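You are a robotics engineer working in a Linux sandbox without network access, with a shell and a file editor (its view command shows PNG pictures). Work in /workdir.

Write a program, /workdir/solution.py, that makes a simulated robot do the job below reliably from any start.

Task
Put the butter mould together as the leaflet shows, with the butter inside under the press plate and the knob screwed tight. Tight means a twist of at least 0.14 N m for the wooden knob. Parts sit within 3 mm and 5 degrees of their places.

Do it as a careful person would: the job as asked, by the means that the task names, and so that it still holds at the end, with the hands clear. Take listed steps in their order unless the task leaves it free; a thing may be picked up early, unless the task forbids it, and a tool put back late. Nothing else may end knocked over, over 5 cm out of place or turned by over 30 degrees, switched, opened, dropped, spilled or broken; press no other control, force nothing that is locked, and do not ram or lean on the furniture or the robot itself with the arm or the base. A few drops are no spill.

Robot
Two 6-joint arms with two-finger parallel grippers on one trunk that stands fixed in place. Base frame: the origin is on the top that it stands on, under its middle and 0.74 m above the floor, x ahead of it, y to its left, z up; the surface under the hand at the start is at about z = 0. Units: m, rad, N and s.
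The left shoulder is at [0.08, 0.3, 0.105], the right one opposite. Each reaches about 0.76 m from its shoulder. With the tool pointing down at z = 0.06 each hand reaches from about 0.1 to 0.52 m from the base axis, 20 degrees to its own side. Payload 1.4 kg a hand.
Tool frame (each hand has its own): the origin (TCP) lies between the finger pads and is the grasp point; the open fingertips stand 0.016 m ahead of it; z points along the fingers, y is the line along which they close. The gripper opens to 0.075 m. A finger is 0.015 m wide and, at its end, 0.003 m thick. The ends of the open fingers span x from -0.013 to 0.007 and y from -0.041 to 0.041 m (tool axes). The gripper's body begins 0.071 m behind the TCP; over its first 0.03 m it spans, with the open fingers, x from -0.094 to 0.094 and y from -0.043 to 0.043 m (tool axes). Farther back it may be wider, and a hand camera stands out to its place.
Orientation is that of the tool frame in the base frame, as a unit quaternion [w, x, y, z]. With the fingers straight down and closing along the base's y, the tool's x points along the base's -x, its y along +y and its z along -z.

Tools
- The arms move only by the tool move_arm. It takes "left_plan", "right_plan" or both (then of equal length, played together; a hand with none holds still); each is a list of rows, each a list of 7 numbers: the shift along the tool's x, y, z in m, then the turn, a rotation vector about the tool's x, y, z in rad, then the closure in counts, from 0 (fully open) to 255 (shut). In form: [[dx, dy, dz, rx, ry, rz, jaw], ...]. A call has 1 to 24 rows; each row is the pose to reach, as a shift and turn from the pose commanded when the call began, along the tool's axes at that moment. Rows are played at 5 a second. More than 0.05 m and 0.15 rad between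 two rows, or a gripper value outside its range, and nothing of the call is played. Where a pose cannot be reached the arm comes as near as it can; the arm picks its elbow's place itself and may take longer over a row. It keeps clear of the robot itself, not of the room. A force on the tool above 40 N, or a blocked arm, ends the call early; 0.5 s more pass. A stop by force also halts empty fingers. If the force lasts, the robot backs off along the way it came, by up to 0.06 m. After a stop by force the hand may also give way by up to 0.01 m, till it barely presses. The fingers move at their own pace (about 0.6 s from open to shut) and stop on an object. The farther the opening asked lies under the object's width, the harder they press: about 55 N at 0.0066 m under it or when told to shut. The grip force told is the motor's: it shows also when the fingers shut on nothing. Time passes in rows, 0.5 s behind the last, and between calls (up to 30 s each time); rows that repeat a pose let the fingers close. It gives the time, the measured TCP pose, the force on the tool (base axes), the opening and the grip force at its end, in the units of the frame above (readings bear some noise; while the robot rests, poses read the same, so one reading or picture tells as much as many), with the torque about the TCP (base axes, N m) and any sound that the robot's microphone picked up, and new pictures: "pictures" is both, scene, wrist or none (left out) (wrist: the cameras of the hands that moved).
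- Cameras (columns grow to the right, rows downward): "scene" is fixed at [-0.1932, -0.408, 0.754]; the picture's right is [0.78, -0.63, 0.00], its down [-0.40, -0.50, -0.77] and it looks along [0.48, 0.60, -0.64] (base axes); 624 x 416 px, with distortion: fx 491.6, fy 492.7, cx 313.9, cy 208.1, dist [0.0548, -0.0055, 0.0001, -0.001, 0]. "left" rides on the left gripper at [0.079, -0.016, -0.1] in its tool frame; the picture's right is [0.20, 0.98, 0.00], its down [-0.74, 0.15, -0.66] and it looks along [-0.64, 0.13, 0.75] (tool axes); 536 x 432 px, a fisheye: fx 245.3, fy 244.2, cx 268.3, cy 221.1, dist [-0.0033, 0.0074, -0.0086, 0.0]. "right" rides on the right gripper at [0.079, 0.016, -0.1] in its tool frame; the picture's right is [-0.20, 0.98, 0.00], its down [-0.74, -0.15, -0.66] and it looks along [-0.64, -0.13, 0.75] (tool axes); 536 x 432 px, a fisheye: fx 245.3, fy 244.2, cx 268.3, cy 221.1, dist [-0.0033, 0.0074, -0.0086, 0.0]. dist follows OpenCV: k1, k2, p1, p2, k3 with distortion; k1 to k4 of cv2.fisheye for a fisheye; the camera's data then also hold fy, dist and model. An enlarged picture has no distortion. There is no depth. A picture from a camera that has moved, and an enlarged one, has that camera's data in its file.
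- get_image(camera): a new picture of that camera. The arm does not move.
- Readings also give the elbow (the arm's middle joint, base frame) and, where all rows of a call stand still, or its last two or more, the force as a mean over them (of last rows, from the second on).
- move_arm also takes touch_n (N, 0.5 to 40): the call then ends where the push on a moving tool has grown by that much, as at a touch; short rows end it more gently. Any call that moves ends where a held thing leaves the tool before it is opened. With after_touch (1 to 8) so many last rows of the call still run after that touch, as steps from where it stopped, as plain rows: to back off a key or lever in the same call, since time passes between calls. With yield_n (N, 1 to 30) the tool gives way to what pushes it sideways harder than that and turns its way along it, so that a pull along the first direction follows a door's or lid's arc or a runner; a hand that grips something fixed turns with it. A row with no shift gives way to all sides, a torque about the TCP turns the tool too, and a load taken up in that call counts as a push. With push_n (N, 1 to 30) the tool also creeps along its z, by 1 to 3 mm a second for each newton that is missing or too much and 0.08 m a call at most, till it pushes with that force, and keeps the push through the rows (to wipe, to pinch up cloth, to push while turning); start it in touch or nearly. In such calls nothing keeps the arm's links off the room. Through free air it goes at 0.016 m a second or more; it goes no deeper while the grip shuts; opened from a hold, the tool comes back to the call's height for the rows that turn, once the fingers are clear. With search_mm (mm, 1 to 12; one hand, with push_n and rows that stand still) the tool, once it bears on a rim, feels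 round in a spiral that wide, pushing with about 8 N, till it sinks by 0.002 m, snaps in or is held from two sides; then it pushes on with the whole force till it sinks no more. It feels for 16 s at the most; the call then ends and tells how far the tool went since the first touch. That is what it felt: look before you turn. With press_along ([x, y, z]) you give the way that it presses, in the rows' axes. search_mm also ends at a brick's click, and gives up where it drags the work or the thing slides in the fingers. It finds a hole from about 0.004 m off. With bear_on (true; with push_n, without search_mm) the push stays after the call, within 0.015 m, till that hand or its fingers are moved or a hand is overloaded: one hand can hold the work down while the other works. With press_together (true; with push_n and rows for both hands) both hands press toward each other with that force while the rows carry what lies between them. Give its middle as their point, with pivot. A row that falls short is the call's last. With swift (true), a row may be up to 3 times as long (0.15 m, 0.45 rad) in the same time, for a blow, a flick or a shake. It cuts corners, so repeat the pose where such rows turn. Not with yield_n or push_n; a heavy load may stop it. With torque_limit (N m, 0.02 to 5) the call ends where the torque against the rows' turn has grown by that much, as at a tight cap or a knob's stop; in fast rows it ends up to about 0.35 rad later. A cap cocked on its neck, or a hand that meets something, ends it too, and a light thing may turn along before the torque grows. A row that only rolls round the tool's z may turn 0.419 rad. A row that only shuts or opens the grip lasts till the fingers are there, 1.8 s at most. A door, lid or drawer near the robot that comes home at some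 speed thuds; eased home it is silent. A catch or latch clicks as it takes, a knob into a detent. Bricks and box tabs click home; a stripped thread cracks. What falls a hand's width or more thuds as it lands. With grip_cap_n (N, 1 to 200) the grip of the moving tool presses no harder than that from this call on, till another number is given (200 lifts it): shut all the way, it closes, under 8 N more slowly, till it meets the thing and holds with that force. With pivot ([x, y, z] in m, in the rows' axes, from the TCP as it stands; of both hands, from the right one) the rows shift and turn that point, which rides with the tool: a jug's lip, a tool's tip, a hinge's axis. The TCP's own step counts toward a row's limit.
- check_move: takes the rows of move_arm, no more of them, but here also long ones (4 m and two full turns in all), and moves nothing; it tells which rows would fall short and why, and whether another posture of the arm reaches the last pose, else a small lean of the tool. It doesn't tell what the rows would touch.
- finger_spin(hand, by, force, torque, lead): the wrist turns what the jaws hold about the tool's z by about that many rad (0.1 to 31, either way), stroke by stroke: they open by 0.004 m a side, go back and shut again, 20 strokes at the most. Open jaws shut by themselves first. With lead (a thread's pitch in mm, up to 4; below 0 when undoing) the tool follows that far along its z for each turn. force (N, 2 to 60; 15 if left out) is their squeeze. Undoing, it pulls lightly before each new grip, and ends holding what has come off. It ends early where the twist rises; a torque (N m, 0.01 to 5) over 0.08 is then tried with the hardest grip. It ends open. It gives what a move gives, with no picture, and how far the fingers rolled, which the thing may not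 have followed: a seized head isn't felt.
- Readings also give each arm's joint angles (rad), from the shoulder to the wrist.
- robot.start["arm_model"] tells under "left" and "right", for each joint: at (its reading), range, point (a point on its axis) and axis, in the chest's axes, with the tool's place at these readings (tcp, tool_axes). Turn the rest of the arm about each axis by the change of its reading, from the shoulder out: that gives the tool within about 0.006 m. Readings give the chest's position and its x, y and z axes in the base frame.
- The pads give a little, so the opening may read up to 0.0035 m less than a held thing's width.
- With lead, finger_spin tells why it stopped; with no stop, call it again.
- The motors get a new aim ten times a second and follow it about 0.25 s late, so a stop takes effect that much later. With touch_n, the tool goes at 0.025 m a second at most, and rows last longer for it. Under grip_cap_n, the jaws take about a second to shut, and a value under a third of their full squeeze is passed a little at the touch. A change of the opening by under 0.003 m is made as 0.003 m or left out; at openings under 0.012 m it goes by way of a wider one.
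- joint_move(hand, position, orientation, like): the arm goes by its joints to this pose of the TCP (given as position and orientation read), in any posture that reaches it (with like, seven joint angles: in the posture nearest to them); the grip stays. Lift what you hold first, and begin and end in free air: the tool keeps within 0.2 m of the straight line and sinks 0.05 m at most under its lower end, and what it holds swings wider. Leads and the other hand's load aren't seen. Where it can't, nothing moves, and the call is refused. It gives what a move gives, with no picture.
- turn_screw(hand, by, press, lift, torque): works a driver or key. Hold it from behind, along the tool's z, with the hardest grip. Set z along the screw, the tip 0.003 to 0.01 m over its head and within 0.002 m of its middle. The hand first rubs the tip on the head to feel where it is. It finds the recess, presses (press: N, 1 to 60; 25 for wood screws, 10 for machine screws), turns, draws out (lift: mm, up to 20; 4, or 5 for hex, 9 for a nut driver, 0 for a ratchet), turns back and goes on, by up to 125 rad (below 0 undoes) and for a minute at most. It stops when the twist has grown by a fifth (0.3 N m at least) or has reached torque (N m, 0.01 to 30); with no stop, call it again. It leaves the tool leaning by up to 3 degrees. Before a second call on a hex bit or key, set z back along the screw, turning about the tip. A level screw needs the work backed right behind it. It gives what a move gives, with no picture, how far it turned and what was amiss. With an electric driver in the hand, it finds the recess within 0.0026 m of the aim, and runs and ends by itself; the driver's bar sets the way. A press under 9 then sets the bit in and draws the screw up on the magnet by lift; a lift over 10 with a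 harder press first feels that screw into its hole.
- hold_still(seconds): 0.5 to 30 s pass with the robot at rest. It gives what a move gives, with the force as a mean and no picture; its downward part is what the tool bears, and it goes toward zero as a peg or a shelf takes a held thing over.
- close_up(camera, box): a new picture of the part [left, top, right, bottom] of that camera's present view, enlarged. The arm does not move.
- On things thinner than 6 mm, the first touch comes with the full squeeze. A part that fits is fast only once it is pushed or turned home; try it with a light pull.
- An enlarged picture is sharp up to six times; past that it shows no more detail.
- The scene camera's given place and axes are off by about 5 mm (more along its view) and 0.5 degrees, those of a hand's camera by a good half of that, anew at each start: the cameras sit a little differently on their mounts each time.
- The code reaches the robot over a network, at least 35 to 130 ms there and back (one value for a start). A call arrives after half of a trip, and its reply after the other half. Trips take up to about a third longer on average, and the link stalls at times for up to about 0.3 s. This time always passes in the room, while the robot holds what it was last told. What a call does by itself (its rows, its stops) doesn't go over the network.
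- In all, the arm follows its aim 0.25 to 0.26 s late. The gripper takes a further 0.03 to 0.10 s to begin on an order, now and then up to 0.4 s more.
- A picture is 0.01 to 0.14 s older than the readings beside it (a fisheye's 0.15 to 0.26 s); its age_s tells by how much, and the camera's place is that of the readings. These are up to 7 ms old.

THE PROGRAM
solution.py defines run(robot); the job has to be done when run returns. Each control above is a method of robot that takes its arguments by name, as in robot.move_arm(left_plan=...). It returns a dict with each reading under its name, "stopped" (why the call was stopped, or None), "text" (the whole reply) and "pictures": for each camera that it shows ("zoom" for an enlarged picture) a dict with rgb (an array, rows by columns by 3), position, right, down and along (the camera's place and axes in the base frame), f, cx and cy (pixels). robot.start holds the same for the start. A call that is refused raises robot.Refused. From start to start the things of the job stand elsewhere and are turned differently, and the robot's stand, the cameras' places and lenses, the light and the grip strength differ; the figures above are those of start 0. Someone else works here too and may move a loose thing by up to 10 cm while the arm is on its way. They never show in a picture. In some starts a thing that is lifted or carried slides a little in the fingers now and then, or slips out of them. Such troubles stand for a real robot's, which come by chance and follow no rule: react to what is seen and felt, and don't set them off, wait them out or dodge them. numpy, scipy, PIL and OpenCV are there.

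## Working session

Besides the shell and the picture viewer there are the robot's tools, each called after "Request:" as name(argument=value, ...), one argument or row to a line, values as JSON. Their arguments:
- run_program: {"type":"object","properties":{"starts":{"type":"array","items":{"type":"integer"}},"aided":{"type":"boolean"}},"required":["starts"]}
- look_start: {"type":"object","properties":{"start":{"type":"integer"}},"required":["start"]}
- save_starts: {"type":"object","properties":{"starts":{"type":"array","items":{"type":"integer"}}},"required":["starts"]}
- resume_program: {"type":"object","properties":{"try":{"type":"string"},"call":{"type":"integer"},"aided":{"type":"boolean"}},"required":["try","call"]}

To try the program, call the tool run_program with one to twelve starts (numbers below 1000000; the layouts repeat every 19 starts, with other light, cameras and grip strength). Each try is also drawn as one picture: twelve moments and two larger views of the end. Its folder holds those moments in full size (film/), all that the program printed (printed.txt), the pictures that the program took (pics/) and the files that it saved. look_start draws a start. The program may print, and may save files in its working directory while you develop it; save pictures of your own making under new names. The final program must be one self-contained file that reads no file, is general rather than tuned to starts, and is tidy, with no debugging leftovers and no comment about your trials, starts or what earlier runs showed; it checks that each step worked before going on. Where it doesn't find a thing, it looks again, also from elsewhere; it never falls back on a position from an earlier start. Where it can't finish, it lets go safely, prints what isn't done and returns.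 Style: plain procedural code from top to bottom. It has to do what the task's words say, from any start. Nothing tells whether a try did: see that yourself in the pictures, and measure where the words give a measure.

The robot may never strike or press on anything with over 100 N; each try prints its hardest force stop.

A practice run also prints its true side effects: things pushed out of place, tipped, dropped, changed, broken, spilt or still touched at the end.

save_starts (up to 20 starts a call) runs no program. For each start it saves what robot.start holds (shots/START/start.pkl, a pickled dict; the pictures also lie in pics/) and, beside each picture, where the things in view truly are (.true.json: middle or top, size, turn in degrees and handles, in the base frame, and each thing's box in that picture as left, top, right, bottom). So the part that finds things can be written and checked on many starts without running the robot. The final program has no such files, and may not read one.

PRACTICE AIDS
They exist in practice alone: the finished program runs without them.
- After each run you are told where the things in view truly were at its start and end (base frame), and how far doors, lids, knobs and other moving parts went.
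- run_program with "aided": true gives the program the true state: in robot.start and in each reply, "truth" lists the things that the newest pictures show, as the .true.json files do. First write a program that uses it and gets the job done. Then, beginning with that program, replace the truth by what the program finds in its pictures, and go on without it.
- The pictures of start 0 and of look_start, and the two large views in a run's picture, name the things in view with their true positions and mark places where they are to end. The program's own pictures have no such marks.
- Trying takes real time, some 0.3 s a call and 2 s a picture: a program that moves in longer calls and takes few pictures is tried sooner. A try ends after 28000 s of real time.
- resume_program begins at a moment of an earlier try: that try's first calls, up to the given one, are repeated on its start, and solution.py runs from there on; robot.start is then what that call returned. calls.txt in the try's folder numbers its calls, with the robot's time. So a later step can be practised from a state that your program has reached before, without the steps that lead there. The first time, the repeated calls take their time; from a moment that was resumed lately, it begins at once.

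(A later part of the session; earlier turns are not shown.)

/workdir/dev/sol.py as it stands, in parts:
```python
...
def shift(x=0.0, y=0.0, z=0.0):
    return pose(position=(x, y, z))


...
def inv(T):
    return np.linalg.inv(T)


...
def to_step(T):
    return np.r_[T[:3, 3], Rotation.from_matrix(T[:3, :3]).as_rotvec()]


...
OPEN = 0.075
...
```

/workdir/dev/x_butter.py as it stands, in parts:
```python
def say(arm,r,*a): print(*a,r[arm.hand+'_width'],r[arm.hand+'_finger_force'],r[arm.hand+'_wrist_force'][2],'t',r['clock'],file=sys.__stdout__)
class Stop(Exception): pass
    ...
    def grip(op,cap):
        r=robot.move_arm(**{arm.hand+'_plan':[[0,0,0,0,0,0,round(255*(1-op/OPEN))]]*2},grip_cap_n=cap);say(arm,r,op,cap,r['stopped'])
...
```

```bash
cd /workdir; cat src/g_task.py src/z_debug.py
```

```text
# ---------------------------------------------------------------- picking up

def in_plane(T):
    """The share of a small step in the tool frame that a part can make between the fingers."""
    return from_step(to_step(T) * (1, 0, 1, 0, 1, 0))


def squeeze(world, arm, part):
    """Shuts the fingers on a part; on the butter only just hard enough to carry it, as it dents."""
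    for cap in np.arange(2.5, 7, 0.5) if part.kind == 'butter' else [200]:
        force = set_fingers(world, arm, 0, grip_cap_n=float(cap))[arm.hand + '_finger_force']
        print('  width', arm.width, cap, force)  #dbg
        if force > 4.3:
            return


def take(world, arm, part, grasp):
    """Brings the open fingers round a part by sight, and shuts them on it."""
    arm.opening = grasp.opening
    settle(world, arm, way_to(arm, part.pose @ grasp.hover))
    for attempt in range(3):
        view = close_view(world, arm, part)
        if not attempt:
            check_ends(world, view, part.on if part.on and part.on is not world.mould else part)
        if part.on:
            refit(world, view, part.on)
        if not refit(world, view, part):
            raise lose(part)
        if not part.checked and turned_otherwise(world, view, part):
            raise Trouble(f'the {part.kind} lies another way round')
        if np.linalg.norm((part.pose @ grasp.hover - hand_pose(arm))[:3, 3]) < 0.004:
            break
        settle(world, arm, part.pose @ grasp.hover, 0.008)
    way = sweep(part.pose, grasp)
    feel(world, arm, way)
    if refit(world, close_view(world, arm, part), part):
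        if abs((inv(part.pose @ grasp.pose) @ hand_pose(arm))[1, 3]) > 0.0015:
            feel(world, arm, part.pose @ grasp.pose)
        grip = in_plane(inv(hand_pose(arm)) @ part.pose @ grasp.pose) @ inv(grasp.pose)
        squeeze(world, arm, part)
        if abs(arm.width - grasp.width + 0.001) < 0.0035:
            arm.holds, arm.grasp, arm.grip = part, grasp, grip
            part.on = part.floor = None
            return
        set_fingers(world, arm, grasp.opening)
    feel(world, arm, way[::-1])
    raise Trouble(f'the fingers missed the {part.kind}')


def see_load(world, arm):
    """Measures how the part sits in the hand, where it may have slid; gives the view."""
    part = arm.holds
    view = look(world, arm)
    hand = hand_pose(arm)
    guess = hand @ in_plane(arm.grip @ arm.grasp.pose) @ inv(arm.grasp.pose)
    points = moved(guess, part.shape['point'])
    reach = moved(arm.grip, part.shape['point'])[:, 0]
    enlarge(world, view, points[reach > reach.max() - 0.02])
    enlarge(world, view, points[reach > 0], 220)
    across = abs(arm.grip[1, :3]) > 0.7
    doubt = spread(np.where(across, 0.5, 3), np.where(across, 3, 0.3))
    keep('load', view, part.kind, guess, standing(world, part))  #dbg
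    slides = [np.zeros(6)] + [spread((x, 0, z), (0, tilt, 0)) for x, z, tilt in
                              ((8, 0, 0), (-8, 0, 0), (0, 8, 0), (0, 0, 8), (0, 0, -8))]
    fits = [fit(view, part.shape, hand @ from_step(slide) @ inv(hand) @ guess, doubt, standing(world, part)) for slide in slides]
    found = fits[np.argmax([found['match'] + weakest(found) + 0.1 * (k == 0) for k, found in enumerate(fits)])]
    print('  load %.2f' % found['match'], '' if found is fits[0] else 'SLID(%.2f)' % fits[0]['match'], mmdeg(inv(hand) @ found['pose'] @ arm.grasp.pose), end='')  #dbg
    relocate(world, part, found['pose'])
    return view


def unclench(world, arm):
    """Opens fingers that a broken-off step has left shut on something that is not to be carried."""
    if not arm.holds and not arm.opening:
        set_fingers(world, arm, min(OPEN, arm.width + 0.01))


def let_go(world, arm, room=0.014):
    """Opens the fingers by this much and draws them off the part."""
    arm.holds = None
    set_fingers(world, arm, min(OPEN, arm.width + room))
    away = (hand_pose(arm) @ inv(arm.grasp.pose))[:3, :3] @ (arm.grasp.hover - arm.grasp.pose)[:3, 3]
    feel(world, arm, [lifted(arm, shift(*share * away) @ hand_pose(arm), 0) for share in np.linspace(0.15, 1.1, 7)])


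def hand_over(world, plan):
    """Holds the part out, and lets the other hand take it from the top."""
    giver, part = plan.arm, plan.arm.holds
    follow(world, giver, way_to(giver, plan.meeting @ inv(giver.grip)))
    see_load(world, giver)
    settle(world, giver, plan.meeting @ inv(giver.grip), 0.008)
    take(world, partner(world, giver), part, plan.second)
    let_go(world, giver, 0.02)
    rest(world, giver)


# ---------------------------------------------------------------- putting down

def see_work(world, arm, place):
    """Measures the held part and the mould in one view; gives the part's pose against its place."""
    view = see_load(world, arm)
    if not refit(world, view, world.mould):
        raise lose(world.mould)
    off = inv(world.mould.pose @ place) @ arm.holds.pose
    print(' off', mmdeg(off), true_height(world, arm.holds, place))  #dbg
    keep('work', view, arm.holds.kind, world.mould.shape, world.mould.pose, place, arm.holds.pose, world.robot.truth)  #dbg
    snap(view, [(arm.holds.shape, arm.holds.pose), (world.mould.shape, world.mould.pose)], 'work_' + arm.holds.kind)  #dbg
    return off


def line_up(world, arm, place, start):
    """Brings the held part to the start of its way in, by sight."""
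    corners = arm.holds.shape['corners']
    for _ in range(3):
        goal = within_reach(world, arm, place, start)[0]
        settle(world, arm, world.mould.pose @ place @ goal @ inv(arm.grip), 0.005)
        if abs(moved(see_work(world, arm, place), corners) - moved(goal, corners)).max() < 0.004:
            return


def ease(world, arm, place, poses):
    """Takes the held part through poses against its place."""
    feel(world, arm, world.mould.pose @ place @ within_reach(world, arm, place, poses) @ inv(arm.grip))


def proud(part, off):
    """How high (mm) the highest corner of a part stands over its place."""
    corners = part.shape['corners']
    return (moved(off, corners) - corners)[:, 2].max() / MM


def sinking(top, bottom):
    """The poses, row by row, of a part that is lowered in its guides with a slight shake."""
    rows = np.arange(1, 19)
    return flat(0.7 * MM * np.sin(rows * np.pi / 2), MM * np.sin(rows * np.pi / 3), np.interp(rows, (0, 15), (top, bottom)), 0)


def insert(world, arm, place):
    """Feels the held part into its place, and lets go of it."""
    part = arm.holds
    _, found_way, bottom, _ = HEIGHTS[part.kind]
    way = entry(part, arm.grasp.pose)
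    over = within_reach(world, arm, place, shift(z=0.005) @ way[0])[0]
    follow(world, arm, way_to(arm, world.mould.pose @ place @ over @ inv(arm.grip)))
    see_work(world, arm, place)
    for aside in (0, 0, 1, -1, 1.5, -1.5):
        line_up(world, arm, place, way[0])
        ease(world, arm, place, shift(y=aside * MM) @ way)
        off = see_work(world, arm, place)
        print('TRIAL', part.kind, proud(part, off) < found_way, '%.1f' % proud(part, off), mmdeg(off), true_height(world, part, place))  #dbg
        if proud(part, off) < found_way:
            if way[-1, 2, 3] > (bottom + 1) * MM:
                ease(world, arm, place, sinking(way[-1, 2, 3], bottom * MM))
            let_go(world, arm, 0.006 if part.kind == 'clamp' else 0.01)
            part.pose, part.on = shift(z=0.008 * (part.kind == 'knob')) @ world.mould.pose @ place, world.mould
            return
        follow(world, arm, lifted(arm, hand_pose(arm), max(way[0, 2, 3] + 0.002 - off[2, 3], 0)), 0.005)
    raise Trouble(f'the {part.kind} does not go into its place')


def set_down(world, arm):
    """Stands the held part on a free spot, or lays it there if it is not held for that."""
    part, grasp = arm.holds, arm.grasp
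    rest(world, partner(world, arm))
    held_side_up = max(QUARTER_TURNS, key=lambda R: R[2] @ (grasp.hover - grasp.pose)[:, 3])
    for lying in (np.eye(4), levelled(part, held_side_up, 0)):
        spots, onward = free_spots(world, part, lying)
        index = cheapest(effort(world, spots, [grasp])[HANDS.index(arm.hand), 0] + onward,
                         lambda k: has_room(world, part, spots[k], grasp, grasp.opening))
        if index:
            spot = spots[index]
            follow(world, arm, way_to(arm, shift(z=0.02) @ spot @ inv(arm.grip)))
            see_load(world, arm)
            settle(world, arm, shift(z=0.012) @ spot @ inv(arm.grip), 0.005)
            feel(world, arm, straight(shift(z=0.012), shift(z=-0.004), 9) @ spot @ inv(arm.grip))
            let_go(world, arm)
            part.pose, part.floor, part.checked = righted(part, levelled(part, spot, 0)), 0.0, False
            print('\nSET DOWN', part.kind, spot[:3, 3] * 1e3, true_near(world, part, spot))  #dbg
            return
    raise Trouble(f'there is no room to set the {part.kind} down')


def lower_till_touch(world, arm):
    """Lowers the held part till it bears on what lies under it."""
    height = moved(arm.holds.pose, arm.holds.shape['corners'])[:, 2].min()
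    way = straight(hand_pose(arm), shift(z=-height) @ hand_pose(arm), 20)
    play(world, arm, paced(arm, readings_at(arm, way), 0.005), touch_n=10)


def bring(world, part):
    """Takes a part to one of its places, or else into the hand that is to stand it up elsewhere."""
    plan = plan_move(world, part)
    arm = plan.arm
    print('pick', part.kind, arm.hand, 'pitch %.1f' % np.arccos(-.9999 * (part.pose @ plan.grasp.pose)[2, 2]), 'width', plan.grasp.width, 'handover' if plan.second else 'relay' if plan.place is None else '')  #dbg
    rest(world, partner(world, arm))
    take(world, arm, part, plan.grasp)
    follow(world, arm, lifted(arm, hand_pose(arm), 0.02), 0.005)
    if plan.second:
        hand_over(world, plan)
    if plan.place is not None:
        insert(world, arm, plan.place)


def inspect(world, arm, part, place):
    """Measures a part that lies at its place; gives its pose against that place."""
    view = close_view(world, arm, part)
    enlarge(world, view, part.pose[:3, 3], 250)
    part.on, part.floor = world.mould, None
    if not refit(world, view, world.mould):
        raise lose(world.mould)
    loose = part.kind in ('side', 'knob')
    doubt = spread((2, 1.5, 3), (1, 2, 0.7)) if loose else spread((0.1, 1, 3), (0.3, 0.3, 0.7))
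    guess = part.pose if loose else shift(z=(part.pose - world.mould.pose @ place)[2, 3]) @ world.mould.pose @ place
    found = fit(view, part.shape, guess, doubt, standing(world, part))
    off = inv(world.mould.pose @ place) @ found['pose']
    print('\nINSPECT', part.kind, '%.2f' % found['match'], found['count'], '%.1f' % proud(part, off), mmdeg(off), true_height(world, part, place))  #dbg
    keep('insp', view, part.kind, world.mould.shape, world.mould.pose, place, part.pose, world.robot.truth)  #dbg
    snap(view, [(part.shape, found['pose']), (world.mould.shape, world.mould.pose)], 'insp_' + part.kind)  #dbg
    if found['match'] < SEEN:
        raise lose(part)
    part.pose = found['pose']
    if part.kind == 'side' and turned_otherwise(world, view, part):
        raise Trouble('the side stands the wrong way round')
    return off


# ---------------------------------------------------------------- screwing the knob on

PITCH = 0.00125
TWIST = 0.3  # N m: well over what counts as tight, and well under what turns the mould on the table
STEP = 0.13


def longest_stroke(world, knob):
    """The arm, and the hand's poses against the knob, that turn it clockwise by the most at a time."""
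    best = (0, None, None)
    grasps = [grasp for grasp in usual_grasps(knob) if grasp.pose[1, 1] > 0.999]
    for arm, grasp in itertools.product(world.arms, grasps):
        poses = turn(2, -np.arange(0, 4 * np.pi, STEP)) @ grasp.pose
        room = slack(arm, flat(*knob.pose[:2, 3], world.mould.pose[2, 3] + 0.102, 0) @ poses)
        for fine, run in itertools.groupby(range(len(poses)), lambda i: room[i] > 0.05):
            run = list(run)[:25]
            worth = fine * len(run) * (1 - 0.5 * np.arccos(-grasp.pose[2, 2]))
            if worth > best[0]:
                best = (worth, arm, poses[run])
    if best[0] < 4:
        raise Trouble('neither hand can turn the knob')
    return best[1:]


def screw(world, knob, place):
    """Turns the knob down its stud, stroke by stroke, till it is tight."""
    arm, stroke = longest_stroke(world, knob)
    print('stroke', arm.hand, len(stroke), np.arccos(-stroke[0, 2, 2]))  #dbg
    rest(world, partner(world, arm))
    arm.opening = 0.05
    at, stops = len(stroke) // 2, 0
    settle(world, arm, way_to(arm, lifted(arm, flat(*knob.pose[:3, 3], 0) @ stroke[at], 0.04)))
    height = inspect(world, arm, knob, place)[2, 3]
    seat = flat(*knob.pose[:2, 3], (world.mould.pose @ place)[2, 3], 0)
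    follow(world, arm, shift(z=height) @ seat @ stroke[at], 0.008)
    for _ in range(round(110 / (STEP * len(stroke)))):
        poses = shift(z=height) @ seat @ stroke
        follow(world, arm, poses[at::-1])
        set_fingers(world, arm, 0, grip_cap_n=35)
        if abs(arm.width - 0.031) > 0.005:
            set_fingers(world, arm, 0.05)
            break
        if stops:
            poses = np.vstack([between(arm, a, b, 0.045) for a, b in zip(poses[:6], poses[1:])])
        reply = play(world, arm, forward(arm, readings_at(arm, shift(z=-0.002) @ poses[1:])), torque_limit=TWIST)
        at = np.argmin(abs(joints_at(arm, seat @ stroke)[:, 5] - arm.joints[5]))
        set_fingers(world, arm, 0.05)
        height = max(0, height - at * STEP / (2 * np.pi) * PITCH)
        stops = stops + 1 if 'torque' in (reply['stopped'] or '') else 0
        print('  turned', at, stops, '%.1f' % (height / MM), reply[arm.hand + '_ft_torque'])  #dbg
        if stops == 2:
            break
    follow(world, arm, [lifted(arm, hand_pose(arm), rise) for rise in (0.015, 0.03, 0.04)], 0.006)
    knob.pose = shift(z=height) @ seat
    if proud(knob, inspect(world, arm, knob, place)) > 3 or stops < 2:
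        raise Trouble('the knob is not tight')


# ---------------------------------------------------------------- the job

def accept(world, part):
    """If a part lies at one of its places, checks it from near, and makes it a piece of the mould if it is home."""
    places, corners = turns_of(world, part.kind), part.shape['corners']
    gaps = np.linalg.norm(moved(world.mould.pose @ places, corners) - moved(part.pose, corners), axis=-1).max(1)
    if gaps.min() > 0.015 or part.kind == 'clamp' and not part.on:
        return False
    place = places[gaps.argmin()]
    arm = min(world.arms, key=lambda arm: np.linalg.norm((hand_pose(arm) - part.pose)[:3, 3]))
    if np.linalg.norm((hand_pose(arm) - part.pose)[:2, 3]) > 0.03 or not part.on:
        grasps = usual_grasps(part)
        costs = effort(world, world.mould.pose @ place, [SimpleNamespace(pose=g.pose, hover=g.pose) for g in grasps])
        a, g, _ = np.unravel_index(costs.argmin(), costs.shape)
        arm = world.arms[a]
        rest(world, partner(world, arm))
        follow(world, arm, way_to(arm, lifted(arm, part.pose @ grasps[g].pose, CARRY + 0.01, hand_points(arm.width))))
    off = inspect(world, arm, part, place)
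    if proud(part, off) > HEIGHTS[part.kind][3] or np.hypot(*off[:2, 3]) > 0.012:
        return False
    if part.kind == 'knob':
        screw(world, part, place)
    if part.kind == 'plate':
        world.places['knob'] = [shift(*(place @ off)[:2, 3]) @ PLACES['knob'][0]]
    world.things = [thing for thing in world.things if thing is not part]
    world.places[part.kind] = [T for T in world.places[part.kind] if np.linalg.norm((T - place)[:3, 3]) > 0.01]
    world.mould.shape = combined([(world.mould.shape, np.eye(4)), (part.shape, place @ shift(*off[:2, 3]))])
    return True


def next_step(world, kind):
    """Does the next thing that it takes to get a part of this kind into the mould."""
    part = next(thing for thing in world.things if thing.kind == kind)
    holders = [arm for arm in world.arms if arm.holds]
    for arm in world.arms:
        unclench(world, arm)
    if world.mould.lost:
        seek(world, world.mould)
    elif holders:
        set_down(world, holders[0])
    elif part.lost:
        seek(world, part)
    elif not accept(world, part):
        bring(world, part)


def went_well(step, world, *arguments):
    """Carries out a step; tells whether it went through."""
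    try:
        step(world, *arguments)
    except (Trouble, world.robot.Refused, np.linalg.LinAlgError) as trouble:
        print(f'Trouble: {trouble}.')
        world.troubles += 1
        checkpoint(world, 'trouble%d' % world.robot.n, quiet=True) if hasattr(world.robot, 'n') else 0  #dbg
        return False
    return True


def assemble(world):
    """Puts the parts in, in the leaflet's order; gives up on a part after too many tries."""
    for kind in PLACES:
        for left in range(len(world.places[kind]), 0, -1):
            world.troubles = 0
            checkpoint(world, kind + str(left), quiet=True)  #dbg
            for step in itertools.count():
                if len(world.places[kind]) < left:
                    break
                if world.troubles > LIMIT[0]: raise Trouble('limit')  #dbg
                if world.troubles > 10 or step > 30:
                    raise Trouble(f'the {kind} could not be put in')
                went_well(next_step, world, kind)


def stand_down(world):
    """Leaves both hands empty and out of the way."""
    for arm in world.arms:
        for step in (set_down, set_down, lower_till_touch, let_go):
            if arm.holds:
                went_well(step, world, arm)
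        went_well(unclench, world, arm)
        went_well(rest, world, arm)


def make_world(robot):
    return SimpleNamespace(robot=robot, arms=[make_arm(robot.start, hand) for hand in HANDS], things=[],
                           places=dict(PLACES), troubles=0)


def run(robot):
    robot = Counted(robot)  #dbg
    world = make_world(robot)
    if went_well(survey, world) or went_well(survey, world):
        take_stock(world)
        went_well(assemble, world)
    stand_down(world)
    undone = [f'{kind} ({len(places)})' for kind, places in world.places.items() if places]
    print('Not done: ' + ', '.join(undone) if undone else 'The mould is together and the knob is tight.')


def overlay(view, items, k=0, scale=1.0):
    pic=view['pictures'][k];im=cv2.resize(pic['rgb'],None,fx=scale,fy=scale,interpolation=cv2.INTER_CUBIC)
    for n,(shape,T) in enumerate(items):
        eye=moved(inv(T),view['camera'][:3,3])-shape['point'];f1=(eye*shape['face1']).sum(1)>0;f2=(eye*shape['face2']).sum(1)>0
        ok=np.where(shape['smooth'],f1!=f2,f1|f2);ok[1::2]&=shape['smooth'][1::2]
        X=moved(T,shape['point']+1e-4*(shape['face1']+shape['face2']))[ok];X=moved(T,shape['point'])[ok][unhidden(view,X,items)]
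        X=moved(inv(view['camera']),X);X=X[X[:,2]>.01]
        for u,v in (project(pic,X)+.5)*scale-.5:
            if abs(u)<5000 and abs(v)<5000: cv2.circle(im,(int(u*16),int(v*16)),9,[(0,255,0),(0,255,255),(255,0,255)][n%3],-1,cv2.LINE_AA,4)
    return im


np.set_printoptions(suppress=True,linewidth=200,precision=1)
SHOT=[0]
def snap(view,items,name):
    SHOT[0]+=1
    ims=[cv2.copyMakeBorder(overlay(view,items,k),0,536-p['rgb'].shape[0],0,0,0) for k,p in enumerate(view['pictures'])]
    cv2.imwrite('v%03d_%s.jpg'%(SHOT[0],name),np.hstack(ims)[...,::-1],[1,92])
def mmdeg(T): return to_step(T)/spread(1,1)
import pickle,sys,time,copy
KEEP=[False]
def bare(view):
    return dict(view,pictures=[{k:v for k,v in p.items() if k not in('tints','light','materials')} for p in view['pictures']])
def keep(name,view,*rest):
    if KEEP[0]: pickle.dump((bare(view),*rest),open('k%03d_%s.pkl'%(SHOT[0]+1,name),'wb'))
class Counted:
    def __init__(s,robot,n=0): s.r=robot;s.n=n;s.truth={};s.alltruth=[];s.last=robot.start
    def __getattr__(s,k):
        f=getattr(s.r,k)
        if not callable(f) or isinstance(f,type): return f
        def g(*a,**kw):
            s.n+=1;r=f(*a,**kw);s.last=r
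            if r.get('truth'): s.truth=r['truth'];s.alltruth=(s.alltruth+[r['truth']])[-16:]
            if r.get('stopped') or 'heard' in r['text'].lower() or 'sound' in r['text'].lower(): print('   [call %d %s: %s | %s]'%(s.n,k,r.get('stopped'),[l for l in r['text'].splitlines() if 'heard' in l.lower() or 'sound' in l.lower()]))
            return r
        return g
def checkpoint(world,name,*more,quiet=False):
    r=world.robot;world.robot=None
    for a in world.arms: a.lens={k:v for k,v in a.lens.items() if k not in('tints','light','materials')}
    pickle.dump((r.n,world,*more),open(name+'.pkl','wb'));world.robot=r
    print('CHECKPOINT',name,r.n,file=sys.stdout if quiet else sys.__stdout__)
def restore(robot,path):
    n,world,*more=pickle.load(open('/workdir/runs/'+path+'.pkl','rb'));world.robot=Counted(robot,n)
    return (world,*more)
def true_height(world,part,place):
    P=world.mould.pose@place;z=place[2,3]
    return [('true %.0f'%((t['foot_top_z'][0]-z)*1e3),t.get('tilt')) for t in world.robot.truth if part.kind in t['name'] and 'holder' not in t['name'] and 'dish' not in t['name'] and np.linalg.norm(t['centre'][:2]-P[:2,3])<.025]
def logged(f):
    def run(robot):
        out=sys.stdout;sys.stdout=open('full.txt','w',buffering=1)
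        try: f(robot)
        finally: sys.stdout.close();sys.stdout=out
    return run
LIMIT=[4]
def true_near(world,thing,T):
    c=moved(T,thing.shape['middle']);k={'base':'mould base'}.get(thing.kind,thing.kind)
    L=[t for t in world.robot.truth if k in t['name'] and 'holder' not in t['name'] and 'dish' not in t['name']]
    if not L: return None
    t=min(L,key=lambda t:np.linalg.norm(t['centre']-c));return 'err',(c-t['centre'])*1e3,'tilt',t.get('tilt'),'vs %.0f'%np.degrees(np.arccos(np.clip(T[2,2],-1,1)))
def keep_seek(world,views,thing,area,T):
    SHOT[0]+=1
    ims=[overlay(v,[(thing.shape,T)]) for v in views[:4]]
    cv2.imwrite('v%03d_seek_%s.jpg'%(SHOT[0],thing.kind),np.vstack([np.hstack(ims[:2]),np.hstack(ims[2:])])[...,::-1],[1,92])
    r=world.robot;world.robot=None
    pickle.dump((world,[bare(v) for v in views],thing,area,T,getattr(r,'alltruth',None)),open('k%03d_seek.pkl'%SHOT[0],'wb'));world.robot=r
def begin(robot):
    world=make_world(robot);survey(world);take_stock(world);return world
ALL=[]
```

```bash
cd /workdir; cat dev/x_butter.py dev/x_stats.py dev/x_chaos.py dev/chaos.txt dev/sum.sh build.py ed.py; ls runs | tail -20; df -h /workdir | tail -1; grep -h "width" runs/032_start17/full.txt | head -40
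```

```text
def say(arm,r,*a): print(*a,r[arm.hand+'_width'],r[arm.hand+'_finger_force'],r[arm.hand+'_wrist_force'][2],'t',r['clock'],file=sys.__stdout__)
class Stop(Exception): pass
real_set=set_fingers
def stop(*a,**k): raise Stop()
@logged
def run(robot):
    global set_fingers
    world,=restore(robot,'028_start14/butter1')
    part=next(t for t in world.things if t.kind=='butter');plan=plan_move(world,part);arm=plan.arm
    set_fingers=stop
    try: rest(world,partner(world,arm));take(world,arm,part,plan.grasp)
    except Stop: pass
    set_fingers=real_set
    def grip(op,cap):
        r=robot.move_arm(**{arm.hand+'_plan':[[0,0,0,0,0,0,round(255*(1-op/OPEN))]]*2},grip_cap_n=cap);say(arm,r,op,cap,r['stopped'])
    for op,cap in ((.048,200),(.047,200),(0,1),(0,2),(0,3),(.046,4),(.046,200)):
        grip(.062,200);grip(op,cap)
        for k in range(2): say(arm,robot.hold_still(seconds=1.5),'     ')
    grip(.062,200)
real_run=run
@logged
def run(robot):
    KEEP[0]=True;LIMIT[0]=5
    real_run(robot)
    print(open('full.txt').read().splitlines()[-1],file=sys.__stdout__)
real_run=run;real_insert=insert
import os
SEED=int(os.path.basename(os.getcwd()).split('start')[1])+1000*int(os.path.basename(os.getcwd())[:3])
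CH=np.random.default_rng(SEED);DONE=set()
KINDS=eval(open('/workdir/dev/chaos.txt').read())
def insert(world,arm,place):
    part=arm.holds;key=(part.kind,len(world.places[part.kind]))
    if key not in DONE and CH.random()<KINDS.get(part.kind,0):
        DONE.add(key)
        way=entry(part,arm.grasp.pose);over=within_reach(world,arm,place,shift(z=0.005)@way[0])[0]
        path=way_to(arm,world.mould.pose@place@over@inv(arm.grip));f=CH.uniform(.15,.75)
        follow(world,arm,path[:max(2,int(f*len(path)))]);set_fingers(world,arm,min(OPEN,arm.width+.02))
        print('CHAOS drop',key,'%.2f'%f,part.pose[:3,3]*1e3)
        arm.holds,arm.opening,part.lost=None,OPEN,True
        raise Trouble('dropped on purpose')
    DONE.add(key)
    real_insert(world,arm,place)
@logged
def run(robot):
    KEEP[0]=True;LIMIT[0]=6
    real_run(robot)
    print(open('full.txt').read().splitlines()[-1],file=sys.__stdout__)
dict(side=.6,end=.6,clamp=.6,butter=.7,plate=1,knob=1)
#!/bin/bash
# anomalies of runs
for d in /workdir/runs/$1*; do echo "== $(basename $d)"; grep -a 'Trouble\|CHAOS\|relay\|False\|NUDG\|SEEK\|FAIL\|stopped in\|thud\|Error\|handover\|Not done' $d/full.txt | grep -av 'torque grew' | cut -c1-${2:-170}; done
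import sys,glob,re
final='--final' in sys.argv
extra=[a for a in sys.argv[1:] if a.endswith('.py')]
src=''.join(open(f).read() for f in sorted(glob.glob('/workdir/src/[a-y]_*.py')))
if final:
    src=''.join(l for l in src.splitlines(True) if not l.rstrip().endswith('#dbg'))
else:
    src+=open('/workdir/src/z_debug.py').read()
for f in extra: src+='\n\n'+open(f).read()
open('/workdir/dev/sol.py' if '--lib' in sys.argv else '/workdir/solution.py','w').write(src)
def sub(f,a,b):
    f='/workdir/src/'+f if not f.startswith('/') else f
    import glob
    if not f.endswith('.py'): f=glob.glob(f+'_*.py')[0]
    s=open(f).read();assert s.count(a)>=1,(f,a);open(f,'w').write(s.replace(a,b))
def between(f,a,b,new):
    import glob
    f=glob.glob('/workdir/src/'+f+'_*.py')[0];s=open(f).read();i=s.index(a);j=s.index(b,i) if b else len(s);open(f,'w').write(s[:i]+new+s[j:])
026_start10
026_start11
026_start3
026_start4
026_start8
027_start1
027_start2
027_start6
027_start9
028_start12
028_start13
028_start14
028_start15
029_start14
030_start14
031_start14
032_start12
032_start16
032_start17
032_start18
/dev/vda        252G   17G   65G  21% /
pick side left pitch 0.0 width 0.014 
  width 0.0136 200 58.8
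pick side left pitch 0.1 width 0.014 
  width 0.0136 200 58.8
pick side left pitch 0.0 width 0.014 
  width 0.0 200 44.8
pick side left pitch 0.0 width 0.014 
  width 0.0 200 45.0
pick side left pitch 0.0 width 0.014 
  width 0.0 200 45.5
pick side left pitch 0.0 width 0.014 
pick side left pitch 0.2 width 0.07 handover
  width 0.0692 200 59.1
  width 0.0136 200 58.7
pick side right pitch 0.1 width 0.014 
  width 0.0136 200 58.7
pick side right pitch 0.3 width 0.07 handover
  width 0.0692 200 58.5
  width 0.0136 200 59.2
pick side left pitch 0.1 width 0.014 
  width 0.0136 200 59.2
pick side left pitch 0.5 width 0.07 handover
  width 0.0696 200 58.8
  width 0.0136 200 59.1
pick side right pitch 0.0 width 0.014 
  width 0.0136 200 59.0
pick end left pitch 0.1 width 0.012 
  width 0.011 200 59.5
pick end right pitch 0.8 width 0.065 relay
  width 0.0636 200 58.6
pick end right pitch 0.0 width 0.012 
  width 0.011 200 58.8
pick end left pitch 0.2 width 0.012 
  width 0.011 200 59.3
pick end left pitch 0.4 width 0.012 
  width 0.011 200 58.8
pick clamp right pitch 0.0 width 0.014 
  width 0.013 200 58.6
pick clamp left pitch 0.0 width 0.014 
  width 0.013 200 58.9
```

```bash
cd /workdir; for r in 029 030 031; do echo == $r; cat runs/${r}_start14/printed.txt | head -60; done; grep -a -A14 "pick butter" runs/032_start1[678]/full.txt | grep -a "width\|Trouble\|pick" | head -90
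```

```text
== 029
fingers 0 {'grip_cap_n': 5} 0.0464 11.3 783.0
0.0433 7.6
0.0433 7.6
0.0433 8.1
fingers 0.0573 {} 0.0573 0.0 790.2
== 030
0.054 200 0.0538 0.1 0.8 t 781.7
0.0505 200 0.0511 0.0 0.3 t 782.8
      0.0511 0.1 0.7 t 784.9
      0.0511 0.0 0.6 t 787.0
0.054 200 0.0538 0.2 0.1 t 788.0
0.049 200 0.0491 1.7 0.3 t 789.0
      0.0491 1.6 1.0 t 791.1
      0.0491 1.6 0.3 t 793.2
0.054 200 0.0542 0.0 -0.6 t 794.4
Traceback (most recent call last):
  File "solution.py", line 1860, in run
    try: f(robot)
         ~^^^^^^^
  File "solution.py", line 1893, in run
    set_fingers(world,arm,op,grip_cap_n=cap);say(arm,world.robot.last,op,cap)
    ~~~~~~~~~~~^^^^^^^^^^^^^^^^^^^^^^^^^^^^^
  File "solution.py", line 1075, in set_fingers
    play(world, arm, np.array([arm.aim] * 2), **options)
    ~~~~^^^^^^^^^^^^^^^^^^^^^^^^^^^^^^^^^^^^^^^^^^^^^^^^
  File "solution.py", line 1029, in play
    raise Trouble('a move was stopped: ' + reply['stopped'])
<run_path>.Trouble: a move was stopped: stopped in row 2 (right hand): the held thing left the tool; the commanded pose is now the measured one
== 031
0.062 200 None 0.062 0.1 0.2 t 781.9
0.048 200 stopped in row 2 (right hand): the held thing left the tool; the commanded pose is now the measured one 0.0476 5.5 0.4 t 782.9
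      0.0476 5.5 0.3 t 785.0
      0.0476 5.8 0.5 t 787.1
0.062 200 None 0.0616 0.0 -0.4 t 788.3
0.047 200 None 0.0476 5.2 -0.3 t 789.5
      0.0476 5.4 0.4 t 791.6
      0.0476 5.3 -0.3 t 793.7
0.062 200 None 0.0616 0.1 0.1 t 795.0
0 1 None 0.0491 2.0 -0.5 t 796.8
      0.0491 1.7 -0.5 t 798.9
      0.0491 2.2 0.3 t 801.0
0.062 200 None 0.062 0.1 0.6 t 802.0
0 2 None 0.0491 1.4 0.6 t 803.8
      0.0491 1.0 0.2 t 805.9
      0.0491 1.0 0.4 t 808.0
0.062 200 None 0.0624 0.1 -0.3 t 809.2
0 3 None 0.048 4.2 0.5 t 811.1
      0.048 4.3 0.1 t 813.2
      0.048 3.8 0.0 t 815.3
0.062 200 None 0.062 0.1 0.0 t 816.3
0.046 4 None 0.0476 5.6 0.3 t 818.3
      0.0476 5.9 -0.2 t 820.4
      0.0476 6.4 0.2 t 822.5
0.062 200 None 0.0624 0.1 -1.0 t 823.7
0.046 200 None 0.0472 7.8 -1.0 t 825.0
      0.0472 7.4 0.4 t 827.1
      0.0472 7.7 0.1 t 829.2
0.062 200 None 0.062 0.1 -1.0 t 830.4
runs/032_start16/full.txt:pick butter right pitch 0.1 width 0.05 
runs/032_start16/full.txt-  width 0.049 2.5 1.4
runs/032_start16/full.txt-  width 0.0439 3.0 14.4
runs/032_start16/full.txt-Trouble: the fingers missed the butter.
runs/032_start16/full.txt:pick butter right pitch 0.1 width 0.05 
runs/032_start16/full.txt-  width 0.0457 2.5 4.7
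runs/032_start16/full.txt-Trouble: dropped on purpose.
runs/032_start16/full.txt:pick butter right pitch 0.1 width 0.05 
runs/032_start16/full.txt-  width 0.049 2.5 2.2
runs/032_start16/full.txt-  width 0.0446 3.0 13.3
runs/032_start16/full.txt-Trouble: the fingers missed the butter.
runs/032_start16/full.txt:pick butter right pitch 0.1 width 0.05 
runs/032_start16/full.txt-  width 0.0464 2.5 3.7
runs/032_start16/full.txt-  width 0.0464 3.0 3.0
runs/032_start16/full.txt-  width 0.0464 3.5 3.4
runs/032_start16/full.txt-  width 0.0464 4.0 3.4
runs/032_start16/full.txt-  width 0.0464 4.5 3.2
runs/032_start16/full.txt-  width 0.0464 5.0 3.6
runs/032_start16/full.txt-  width 0.0464 5.5 3.7
runs/032_start16/full.txt-  width 0.0461 6.0 5.1
runs/032_start17/full.txt:pick butter right pitch 0.2 width 0.05 
runs/032_start17/full.txt-  width 0.0486 2.5 2.4
runs/032_start17/full.txt-  width 0.0486 3.0 2.3
runs/032_start17/full.txt-  width 0.0486 3.5 2.7
runs/032_start17/full.txt-  width 0.0486 4.0 2.7
runs/032_start17/full.txt-  width 0.0438 4.5 18.7
runs/032_start17/full.txt-Trouble: the fingers missed the butter.
runs/032_start17/full.txt:pick butter right pitch 0.2 width 0.05 
runs/032_start17/full.txt-  width 0.0458 2.5 3.3
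runs/032_start17/full.txt-  width 0.0458 3.0 3.7
runs/032_start17/full.txt-  width 0.0458 3.5 3.0
runs/032_start17/full.txt-  width 0.0458 4.0 3.5
runs/032_start17/full.txt-  width 0.0458 4.5 3.3
runs/032_start17/full.txt-  width 0.0458 5.0 3.6
runs/032_start17/full.txt-  width 0.0458 5.5 3.4
runs/032_start17/full.txt-  width 0.044 6.0 7.5
runs/032_start17/full.txt-Trouble: the fingers missed the butter.
runs/032_start17/full.txt:pick butter right pitch 0.3 width 0.05 
runs/032_start17/full.txt-  width 0.0458 2.5 2.5
runs/032_start17/full.txt-  width 0.0458 3.0 2.9
runs/032_start17/full.txt-  width 0.0458 3.5 2.7
runs/032_start17/full.txt-  width 0.0458 4.0 2.4
runs/032_start17/full.txt-  width 0.0458 4.5 2.8
runs/032_start17/full.txt-  width 0.0432 5.0 5.6
runs/032_start17/full.txt-Trouble: the fingers missed the butter.
runs/032_start17/full.txt:pick butter right pitch 0.3 width 0.05 
runs/032_start17/full.txt-  width 0.0452 2.5 4.2
runs/032_start17/full.txt-  width 0.0452 3.0 3.4
runs/032_start17/full.txt-  width 0.0452 3.5 3.9
runs/032_start17/full.txt-  width 0.0452 4.0 3.2
runs/032_start17/full.txt-  width 0.0452 4.5 3.3
runs/032_start17/full.txt-  width 0.0452 5.0 3.6
runs/032_start17/full.txt-  width 0.0452 5.5 4.3
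runs/032_start17/full.txt-  width 0.0452 6.0 3.6
runs/032_start17/full.txt-  width 0.0448 6.5 5.7
runs/032_start17/full.txt-Trouble: the fingers missed the butter.
runs/032_start17/full.txt:pick butter right pitch 0.2 width 0.05 
runs/032_start17/full.txt-  width 0.0454 2.5 4.3
runs/032_start17/full.txt-  width 0.0454 3.0 3.8
runs/032_start17/full.txt-  width 0.0454 3.5 4.1
runs/032_start17/full.txt-  width 0.0454 4.0 3.9
runs/032_start17/full.txt-  width 0.0454 4.5 3.6
runs/032_start17/full.txt-  width 0.0454 5.0 4.1
runs/032_start17/full.txt-  width 0.0454 5.5 3.9
runs/032_start17/full.txt-  width 0.0454 6.0 4.4
runs/032_start17/full.txt-Trouble: the fingers missed the butter.
runs/032_start17/full.txt:pick butter right pitch 0.2 width 0.05 
runs/032_start17/full.txt-  width 0.0448 2.5 6.0
runs/032_start17/full.txt-Trouble: the fingers missed the butter.
runs/032_start17/full.txt:pick butter right pitch 0.3 width 0.05 
runs/032_start17/full.txt-  width 0.0454 2.5 3.2
runs/032_start17/full.txt-  width 0.0454 3.0 3.5
runs/032_start17/full.txt-  width 0.0454 3.5 4.0
runs/032_start17/full.txt-  width 0.0454 4.0 3.3
runs/032_start17/full.txt-  width 0.0454 4.5 3.2
runs/032_start17/full.txt-  width 0.0454 5.0 3.6
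runs/032_start17/full.txt-  width 0.0454 5.5 3.2
runs/032_start17/full.txt-  width 0.0436 6.0 7.4
runs/032_start17/full.txt-Trouble: the fingers missed the butter.
runs/032_start17/full.txt-Trouble: limit.
runs/032_start18/full.txt:pick butter left pitch 0.3 width 0.05 
runs/032_start18/full.txt-  width 0.0486 2.5 2.3
runs/032_start18/full.txt-  width 0.0486 3.0 2.4
runs/032_start18/full.txt-  width 0.0486 3.5 2.7
runs/032_start18/full.txt-  width 0.0486 4.0 2.8
runs/032_start18/full.txt-  width 0.0462 4.5 8.3
```

```bash
cd /workdir; ls runs/032_start17 | grep -v "^v\|^k" | head -30; python3 - <<'E'
import json,glob
for i in range(0,38,3):
    t=json.load(open(glob.glob(f'shots/{i}/pics/*scene*.true.json')[0]))
    L=t if isinstance(t,list) else t.get('things',t)
    print(i,[(x['name'],x.get('size')) for x in L if 'butter' in x['name'] and 'mould' not in x['name']][:2])
E
grep -ah -A8 "pick butter" runs/02[5678]_*/full.txt | grep -a "width 0.04\|width 0.05[0-9]" | head -30
```

```text
butter1.pkl
calls.txt
clamp1.pkl
clamp2.pkl
end1.pkl
end2.pkl
film
film.png
full.txt
pics
printed.txt
side1.pkl
side2.pkl
solution.py
survey.pkl
trouble154.pkl
trouble164.pkl
trouble182.pkl
trouble187.pkl
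trouble244.pkl
trouble296.pkl
trouble392.pkl
trouble46.pkl
trouble461.pkl
trouble511.pkl
trouble573.pkl
trouble588.pkl
trouble643.pkl
trouble662.pkl
trouble679.pkl
0 [('butter block', [0.114, 0.05, 0.05]), ('butter dish', [0.16, 0.1, 0.009])]
3 [('butter block', [0.114, 0.05, 0.05]), ('butter dish', [0.16, 0.1, 0.009])]
6 [('butter block', [0.114, 0.05, 0.05]), ('butter dish', [0.16, 0.1, 0.009])]
9 [('butter block', [0.114, 0.05, 0.05]), ('butter dish', [0.16, 0.1, 0.009])]
12 [('butter block', [0.114, 0.05, 0.05]), ('butter dish', [0.16, 0.1, 0.009])]
15 [('butter block', [0.114, 0.05, 0.05]), ('butter dish', [0.16, 0.1, 0.009])]
18 [('butter block', [0.114, 0.05, 0.05]), ('butter dish', [0.16, 0.1, 0.009])]
21 [('butter block', [0.114, 0.05, 0.05]), ('butter dish', [0.16, 0.1, 0.009])]
24 [('butter block', [0.114, 0.05, 0.05]), ('butter dish', [0.16, 0.1, 0.009])]
27 [('butter block', [0.114, 0.05, 0.05]), ('butter dish', [0.16, 0.1, 0.009])]
30 [('butter block', [0.114, 0.05, 0.05]), ('butter dish', [0.16, 0.1, 0.009])]
33 [('butter block', [0.114, 0.05, 0.05]), ('butter dish', [0.16, 0.1, 0.009])]
36 [('butter block', [0.114, 0.05, 0.05]), ('butter dish', [0.16, 0.1, 0.009])]
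pick butter left pitch 0.2 width 0.048 
  width 0.0479
pick butter left pitch 0.3 width 0.048 
pick butter left pitch 0.4 width 0.048 
  width 0.0475
pick butter left pitch 0.2 width 0.048 
  width 0.0473
pick butter right pitch 0.3 width 0.048 
  width 0.0474
pick butter left pitch 0.1 width 0.048 
  width 0.0476
pick butter left pitch 0.2 width 0.048 
  width 0.0477
pick butter right pitch 0.1 width 0.048 
  width 0.0473
pick butter right pitch 0.3 width 0.048 
  width 0.0472
pick butter right pitch 0.3 width 0.048 
  width 0.0472
pick butter left pitch 0.2 width 0.048 
  width 0.0472
pick butter left pitch 0.7 width 0.048 
  width 0.0477
pick butter right pitch 0.6 width 0.048 
  width 0.0475
pick butter left pitch 0.0 width 0.048 
  width 0.0473
pick butter left pitch 0.0 width 0.048 
  width 0.0475
pick butter right pitch 0.3 width 0.048 
```

```bash
cd /workdir; python3 - <<'E'
s=open('dev/x_butter.py').read()
i=s.index('    for op,cap in')
s=s[:i]+'''    grip(.07,200);grip(0,1)
    for op,cap in [(.0473,6)]*4+[(.0473,200)]*4+[(.0477,6)]*3+[(.0473,4)]*3:
        r=robot.move_arm(**{arm.hand+'_plan':[[0,0,0,0,0,0,round(255*(1-.07/OPEN))]]*2});grip(op,cap)
    grip(.07,200);grip(0,1)
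    grip(.062,200)
'''
open('dev/x_butter.py','w').write(s)
E
python3 build.py dev/x_butter.py
```

```text
(no output)
```

Request:
resume_program(
  try="028_start14",
  call=398,
  aided=true,
)

```text
start 14: the program ran to its end; ended at 835 s after 42 calls; force stops 0; side effects: none; picture: runs/033_start14/film.png
truly, at the start (base frame, m): mould base middle [0.236, 0.087, 0.011], turned -176.0 degrees; mould side middle [0.223, 0.303, 0.045], turned 121.0 degrees; mould end middle [0.441, 0.257, 0.04], turned -79.0 degrees; mould clamp middle [0.485, 0.053, 0.02], turned -170.0 degrees; mould side middle [0.274, 0.333, 0.045], turned 121.0 degrees; mould end middle [0.453, 0.198, 0.04], turned -79.0 degrees; mould clamp middle [0.181, -0.14, 0.02], turned -82.0 degrees; butter block middle [0.47, -0.11, 0.029], turned -90.0 degrees; press plate middle [0.376, -0.323, 0.016], turned -40.0 degrees; wooden knob middle [0.622, -0.159, 0.019], turned -86.0 degrees; end holder middle [0.447, 0.228, 0.012], turned -79.0 degrees; side holder middle [0.248, 0.318, 0.012], turned -59.0 degrees; butter dish middle [0.47, -0.11, 0.005], turned -90.0 degrees; leaflet middle [0.664, 0.13, 0.133], turned -84.0 degrees; scrubbing brush middle [0.71, 0.573, 0.042], turned -96.0 degrees
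truly, at the end (base frame, m): mould base middle [0.236, 0.087, 0.011], turned -176.0 degrees; mould side middle [0.238, 0.052, 0.047], turned 4.0 degrees; mould end middle [0.302, 0.092, 0.052], turned -176.0 degrees; mould clamp middle [0.15, 0.081, 0.072], turned 4.0 degrees; mould side middle [0.233, 0.122, 0.047], turned -176.0 degrees; mould end middle [0.17, 0.083, 0.052], turned -176.0 degrees; mould clamp middle [0.321, 0.093, 0.072], turned -176.0 degrees; butter block middle [0.469, -0.109, 0.029], turned -90.0 degrees; press plate middle [0.376, -0.323, 0.016], turned -40.0 degrees; wooden knob middle [0.622, -0.159, 0.019], turned -86.0 degrees; butter dish middle [0.47, -0.11, 0.005], turned -90.0 degrees; side holder middle [0.248, 0.318, 0.012], turned -59.0 degrees; leaflet middle [0.664, 0.13, 0.133], turned -84.0 degrees; end holder middle [0.447, 0.228, 0.012], turned -79.0 degrees
0.07 200 None 0.0698 0.1 0.2 t 781.6
0 1 None 0.0484 3.4 0.4 t 784.0
0.0473 6 None 0.0484 3.7 -0.1 t 787.5
0.0473 6 stopped in row 2 (right hand): the held thing left the tool; the commanded pose is now the measured one 0.0472 7.5 -0.8 t 791.1
0.0473 6 stopped in row 2 (right hand): the held thing left the tool; the commanded pose is now the measured one 0.0472 7.5 1.5 t 794.6
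0.0473 6 stopped in row 2 (right hand): the held thing left the tool; the commanded pose is now the measured one 0.0472 7.1 1.1 t 798.1
0.0473 200 None 0.048 4.5 -0.3 t 800.6
0.0473 200 None 0.048 4.8 0.5 t 803.0
0.0473 200 stopped in row 2 (right hand): the held thing left the tool; the commanded pose is now the measured one 0.0476 6.4 -0.2 t 805.4
0.0473 200 stopped in row 2 (right hand): the held thing left the tool; the commanded pose is now the measured one 0.0472 8.1 -0.1 t 807.8
0.0477 6 None 0.0476 5.1 0.0 t 811.6
0.0477 6 None 0.0472 7.2 -1.2 t 815.2
0.0477 6 stopped in row 2 (right hand): the held thing left the tool; the commanded pose is now the measured one 0.0476 4.8 0.3 t 819.1
0.0473 4 None 0.0484 3.2 -0.5 t 822.5
0.0473 4 None 0.0476 4.6 0.5 t 826.4
0.0473 4 stopped in row 2 (right hand): the held thing left the tool; the commanded pose is now the measured one 0.0472 6.9 1.9 t 829.9
0.07 200 None 0.0702 0.0 0.1 t 831.1
0 1 None 0.0495 1.1 0.0 t 833.5
0.062 200 None 0.0624 0.0 0.0 t 834.8
```

```bash
cd /workdir; python3 - <<'E'
s=open('dev/x_butter.py').read()
i=s.index('    grip(.07,200);grip(0,1)')
s=s[:i]+'''    def mv(rows,op):
        r=robot.move_arm(**{arm.hand+'_plan':[[*map(float,to_step(inv(arm.aim)@T)),round(255*(1-op/OPEN))] for T in rows]},pictures='wrist');arm.aim=rows[-1]
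        t=[t for t in r['truth'] if t['name']=='butter block'][0]
        say(arm,r,'   moved',r['stopped'],np.round(t['centre']*1e3 if hasattr(t['centre'],'shape') else np.array(t['centre'])*1e3,1),t.get('tilt'),np.array(r[arm.hand+'_position'])*1e3)
    home=arm.aim
    for op in (.0492,.049,.0487,.0487,.0484,.0484,.048):
        grip(.06,200);grip(op,200)
        mv([shift(z=z)@home for z in (.004,.008,.012,.012)],op)
        mv([shift(y=y,z=.012)@home for y in (.02,-.015,.02,-.015,0,0)],op)
        mv([shift(z=z)@home for z in (.008,.004,0,0)],op)
    grip(.062,200)
'''
open('dev/x_butter.py','w').write(s)
E
python3 build.py dev/x_butter.py
```

```text
(no output)
```

Request:
resume_program(
  try="028_start14",
  call=398,
  aided=true,
)

```text
start 14: the program ran to its end; ended at 832 s after 45 calls; force stops 0; side effects: bm butter broken; picture: runs/034_start14/film.png
truly, at the start (base frame, m): mould base middle [0.236, 0.087, 0.011], turned -176.0 degrees; mould side middle [0.223, 0.303, 0.045], turned 121.0 degrees; mould end middle [0.441, 0.257, 0.04], turned -79.0 degrees; mould clamp middle [0.485, 0.053, 0.02], turned -170.0 degrees; mould side middle [0.274, 0.333, 0.045], turned 121.0 degrees; mould end middle [0.453, 0.198, 0.04], turned -79.0 degrees; mould clamp middle [0.181, -0.14, 0.02], turned -82.0 degrees; butter block middle [0.47, -0.11, 0.029], turned -90.0 degrees; press plate middle [0.376, -0.323, 0.016], turned -40.0 degrees; wooden knob middle [0.622, -0.159, 0.019], turned -86.0 degrees; end holder middle [0.447, 0.228, 0.012], turned -79.0 degrees; side holder middle [0.248, 0.318, 0.012], turned -59.0 degrees; butter dish middle [0.47, -0.11, 0.005], turned -90.0 degrees; leaflet middle [0.664, 0.13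, 0.133], turned -84.0 degrees; scrubbing brush middle [0.71, 0.573, 0.042], turned -96.0 degrees
truly, at the end (base frame, m): mould base middle [0.236, 0.087, 0.011], turned -176.0 degrees; mould side middle [0.238, 0.052, 0.047], turned 4.0 degrees; mould end middle [0.302, 0.092, 0.052], turned -176.0 degrees; mould clamp middle [0.15, 0.081, 0.072], turned 4.0 degrees; mould side middle [0.233, 0.122, 0.047], turned -176.0 degrees; mould end middle [0.17, 0.083, 0.052], turned -176.0 degrees; mould clamp middle [0.321, 0.093, 0.072], turned -176.0 degrees; butter block middle [0.469, -0.112, 0.029], turned -91.0 degrees; press plate middle [0.376, -0.323, 0.016], turned -40.0 degrees; wooden knob middle [0.622, -0.159, 0.019], turned -86.0 degrees; butter dish middle [0.47, -0.11, 0.005], turned -90.0 degrees; side holder middle [0.248, 0.318, 0.012], turned -59.0 degrees; leaflet middle [0.664, 0.13, 0.133], turned -84.0 degrees; end holder middle [0.447, 0.228, 0.012], turned -79.0 degrees
0.06 200 None 0.0601 0.1 0.1 t 781.7
0.0492 200 None 0.0491 1.3 0.0 t 782.9
   moved None [ 466. -112.   29.] 0 [ 465.4 -114.    59.4] 0.0491 1.2 -1.2 t 784.4
   moved None [ 466. -114.   29.] 0 [ 465.  -115.    60.8] 0.0491 1.5 -1.4 t 786.2
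   moved None [ 467. -114.   29.] 0 [ 465.4 -114.4   59.1] 0.0491 1.8 3.0 t 787.6
0.06 200 None 0.0605 0.1 0.0 t 788.9
0.049 200 None 0.0491 0.0 0.1 t 790.7
   moved None [ 468. -113.   29.] 0 [ 468.2 -113.1   63.5] 0.0491 0.2 1.1 t 792.1
   moved None [ 469. -112.   29.] 0 [ 467.9 -113.4   62.1] 0.0491 0.0 1.1 t 793.9
   moved None [ 469. -112.   29.] 0 [ 468.2 -112.8   53.4] 0.0491 0.1 -0.2 t 795.4
0.06 200 None 0.0605 0.1 -0.4 t 796.6
0.0487 200 None 0.0491 0.0 -0.1 t 797.6
   moved None [ 469. -112.   29.] 0 [ 467.3 -113.3   60. ] 0.0491 0.0 -0.4 t 799.0
   moved None [ 469. -113.   29.] 0 [ 467.6 -113.5   62.1] 0.0491 0.1 -0.1 t 800.9
   moved None [ 469. -113.   29.] 0 [ 468.5 -112.6   55.1] 0.0491 0.1 -0.4 t 802.3
0.06 200 None 0.0605 0.0 0.1 t 803.5
0.0487 200 None 0.0491 0.1 0.0 t 804.7
   moved None [ 469. -113.   29.] 0 [ 467.6 -113.    59.9] 0.0491 0.0 0.0 t 806.2
   moved None [ 469. -113.   29.] 0 [ 466.  -113.4   63. ] 0.0491 0.0 -0.2 t 808.0
   moved None [ 469. -113.   29.] 0 [ 467.8 -112.4   56.3] 0.0491 0.0 -0.6 t 809.4
0.06 200 None 0.0605 0.0 -0.3 t 810.6
0.0484 200 None 0.0484 0.0 0.6 t 811.9
   moved None [ 469. -113.   29.] 0 [ 467.2 -112.4   62.7] 0.0484 0.1 -0.4 t 813.3
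   moved None [ 468. -113.   29.] 0 [ 465.6 -114.3   63. ] 0.0484 0.1 -0.5 t 815.1
   moved None [ 468. -113.   29.] 0 [ 467.3 -113.7   56.6] 0.0484 0.0 0.8 t 816.6
0.06 200 None 0.0605 0.0 0.4 t 817.6
0.0484 200 None 0.0484 0.1 -0.3 t 818.8
   moved None [ 468. -113.   29.] 0 [ 467.3 -112.8   62.8] 0.0484 0.1 0.7 t 820.2
   moved None [ 468. -113.   29.] 0 [ 466.7 -111.3   62.1] 0.0484 0.2 0.3 t 822.1
   moved None [ 468. -113.   29.] 0 [ 467.9 -111.5   55.1] 0.0484 0.1 -0.4 t 823.5
0.06 200 None 0.0605 0.0 0.1 t 824.7
0.048 200 None 0.0484 0.1 -0.1 t 825.9
   moved None [ 468. -113.   29.] 0 [ 466.4 -112.3   59.8] 0.0484 0.2 0.0 t 827.4
   moved None [ 469. -112.   29.] 0 [ 466.8 -112.9   61.7] 0.0484 0.0 0.6 t 829.2
   moved None [ 469. -112.   29.] 0 [ 468.6 -112.8   56.1] 0.0484 0.1 0.2 t 830.6
0.062 200 None 0.0624 0.1 0.5 t 831.9
```

```bash
cd /workdir; ls runs/034_start14/pics | tail -30; tail -48 runs/034_start14/calls.txt | cut -c1-200
```

```text
466_right.json
466_right.png
467_right.json
467_right.png
468_right.json
468_right.png
472_right.json
472_right.png
473_right.json
473_right.png
474_right.json
474_right.png
477_right.json
477_right.png
478_right.json
478_right.png
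479_right.json
479_right.png
482_right.json
482_right.png
483_right.json
483_right.png
484_right.json
484_right.png
487_right.json
487_right.png
488_right.json
488_right.png
489_right.json
489_right.png
396 762.8 s get_image
397 762.9 s close_up
398 763.0 s close_up
399 768.6 s move_arm
400 769.4 s move_arm
401 775.0 s move_arm
402 777.4 s move_arm
403 777.5 s get_image
404 777.6 s close_up
405 780.0 s move_arm
406 780.1 s get_image
407 780.2 s close_up
408 781.7 s move_arm
409 782.9 s move_arm
410 784.4 s move_arm
411 786.2 s move_arm
412 787.6 s move_arm
413 788.9 s move_arm
414 790.7 s move_arm
415 792.1 s move_arm
416 793.9 s move_arm
417 795.4 s move_arm
418 796.6 s move_arm
419 797.6 s move_arm
420 799.0 s move_arm
421 800.9 s move_arm
422 802.3 s move_arm
423 803.5 s move_arm
424 804.7 s move_arm
425 806.2 s move_arm
426 808.0 s move_arm
427 809.4 s move_arm
428 810.6 s move_arm
429 811.9 s move_arm
430 813.3 s move_arm
431 815.1 s move_arm
432 816.6 s move_arm
433 817.6 s move_arm
434 818.8 s move_arm
435 820.2 s move_arm
436 822.1 s move_arm
437 823.5 s move_arm
438 824.7 s move_arm
439 825.9 s move_arm
440 827.4 s move_arm
441 829.2 s move_arm
442 830.6 s move_arm
443 831.9 s move_arm
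```

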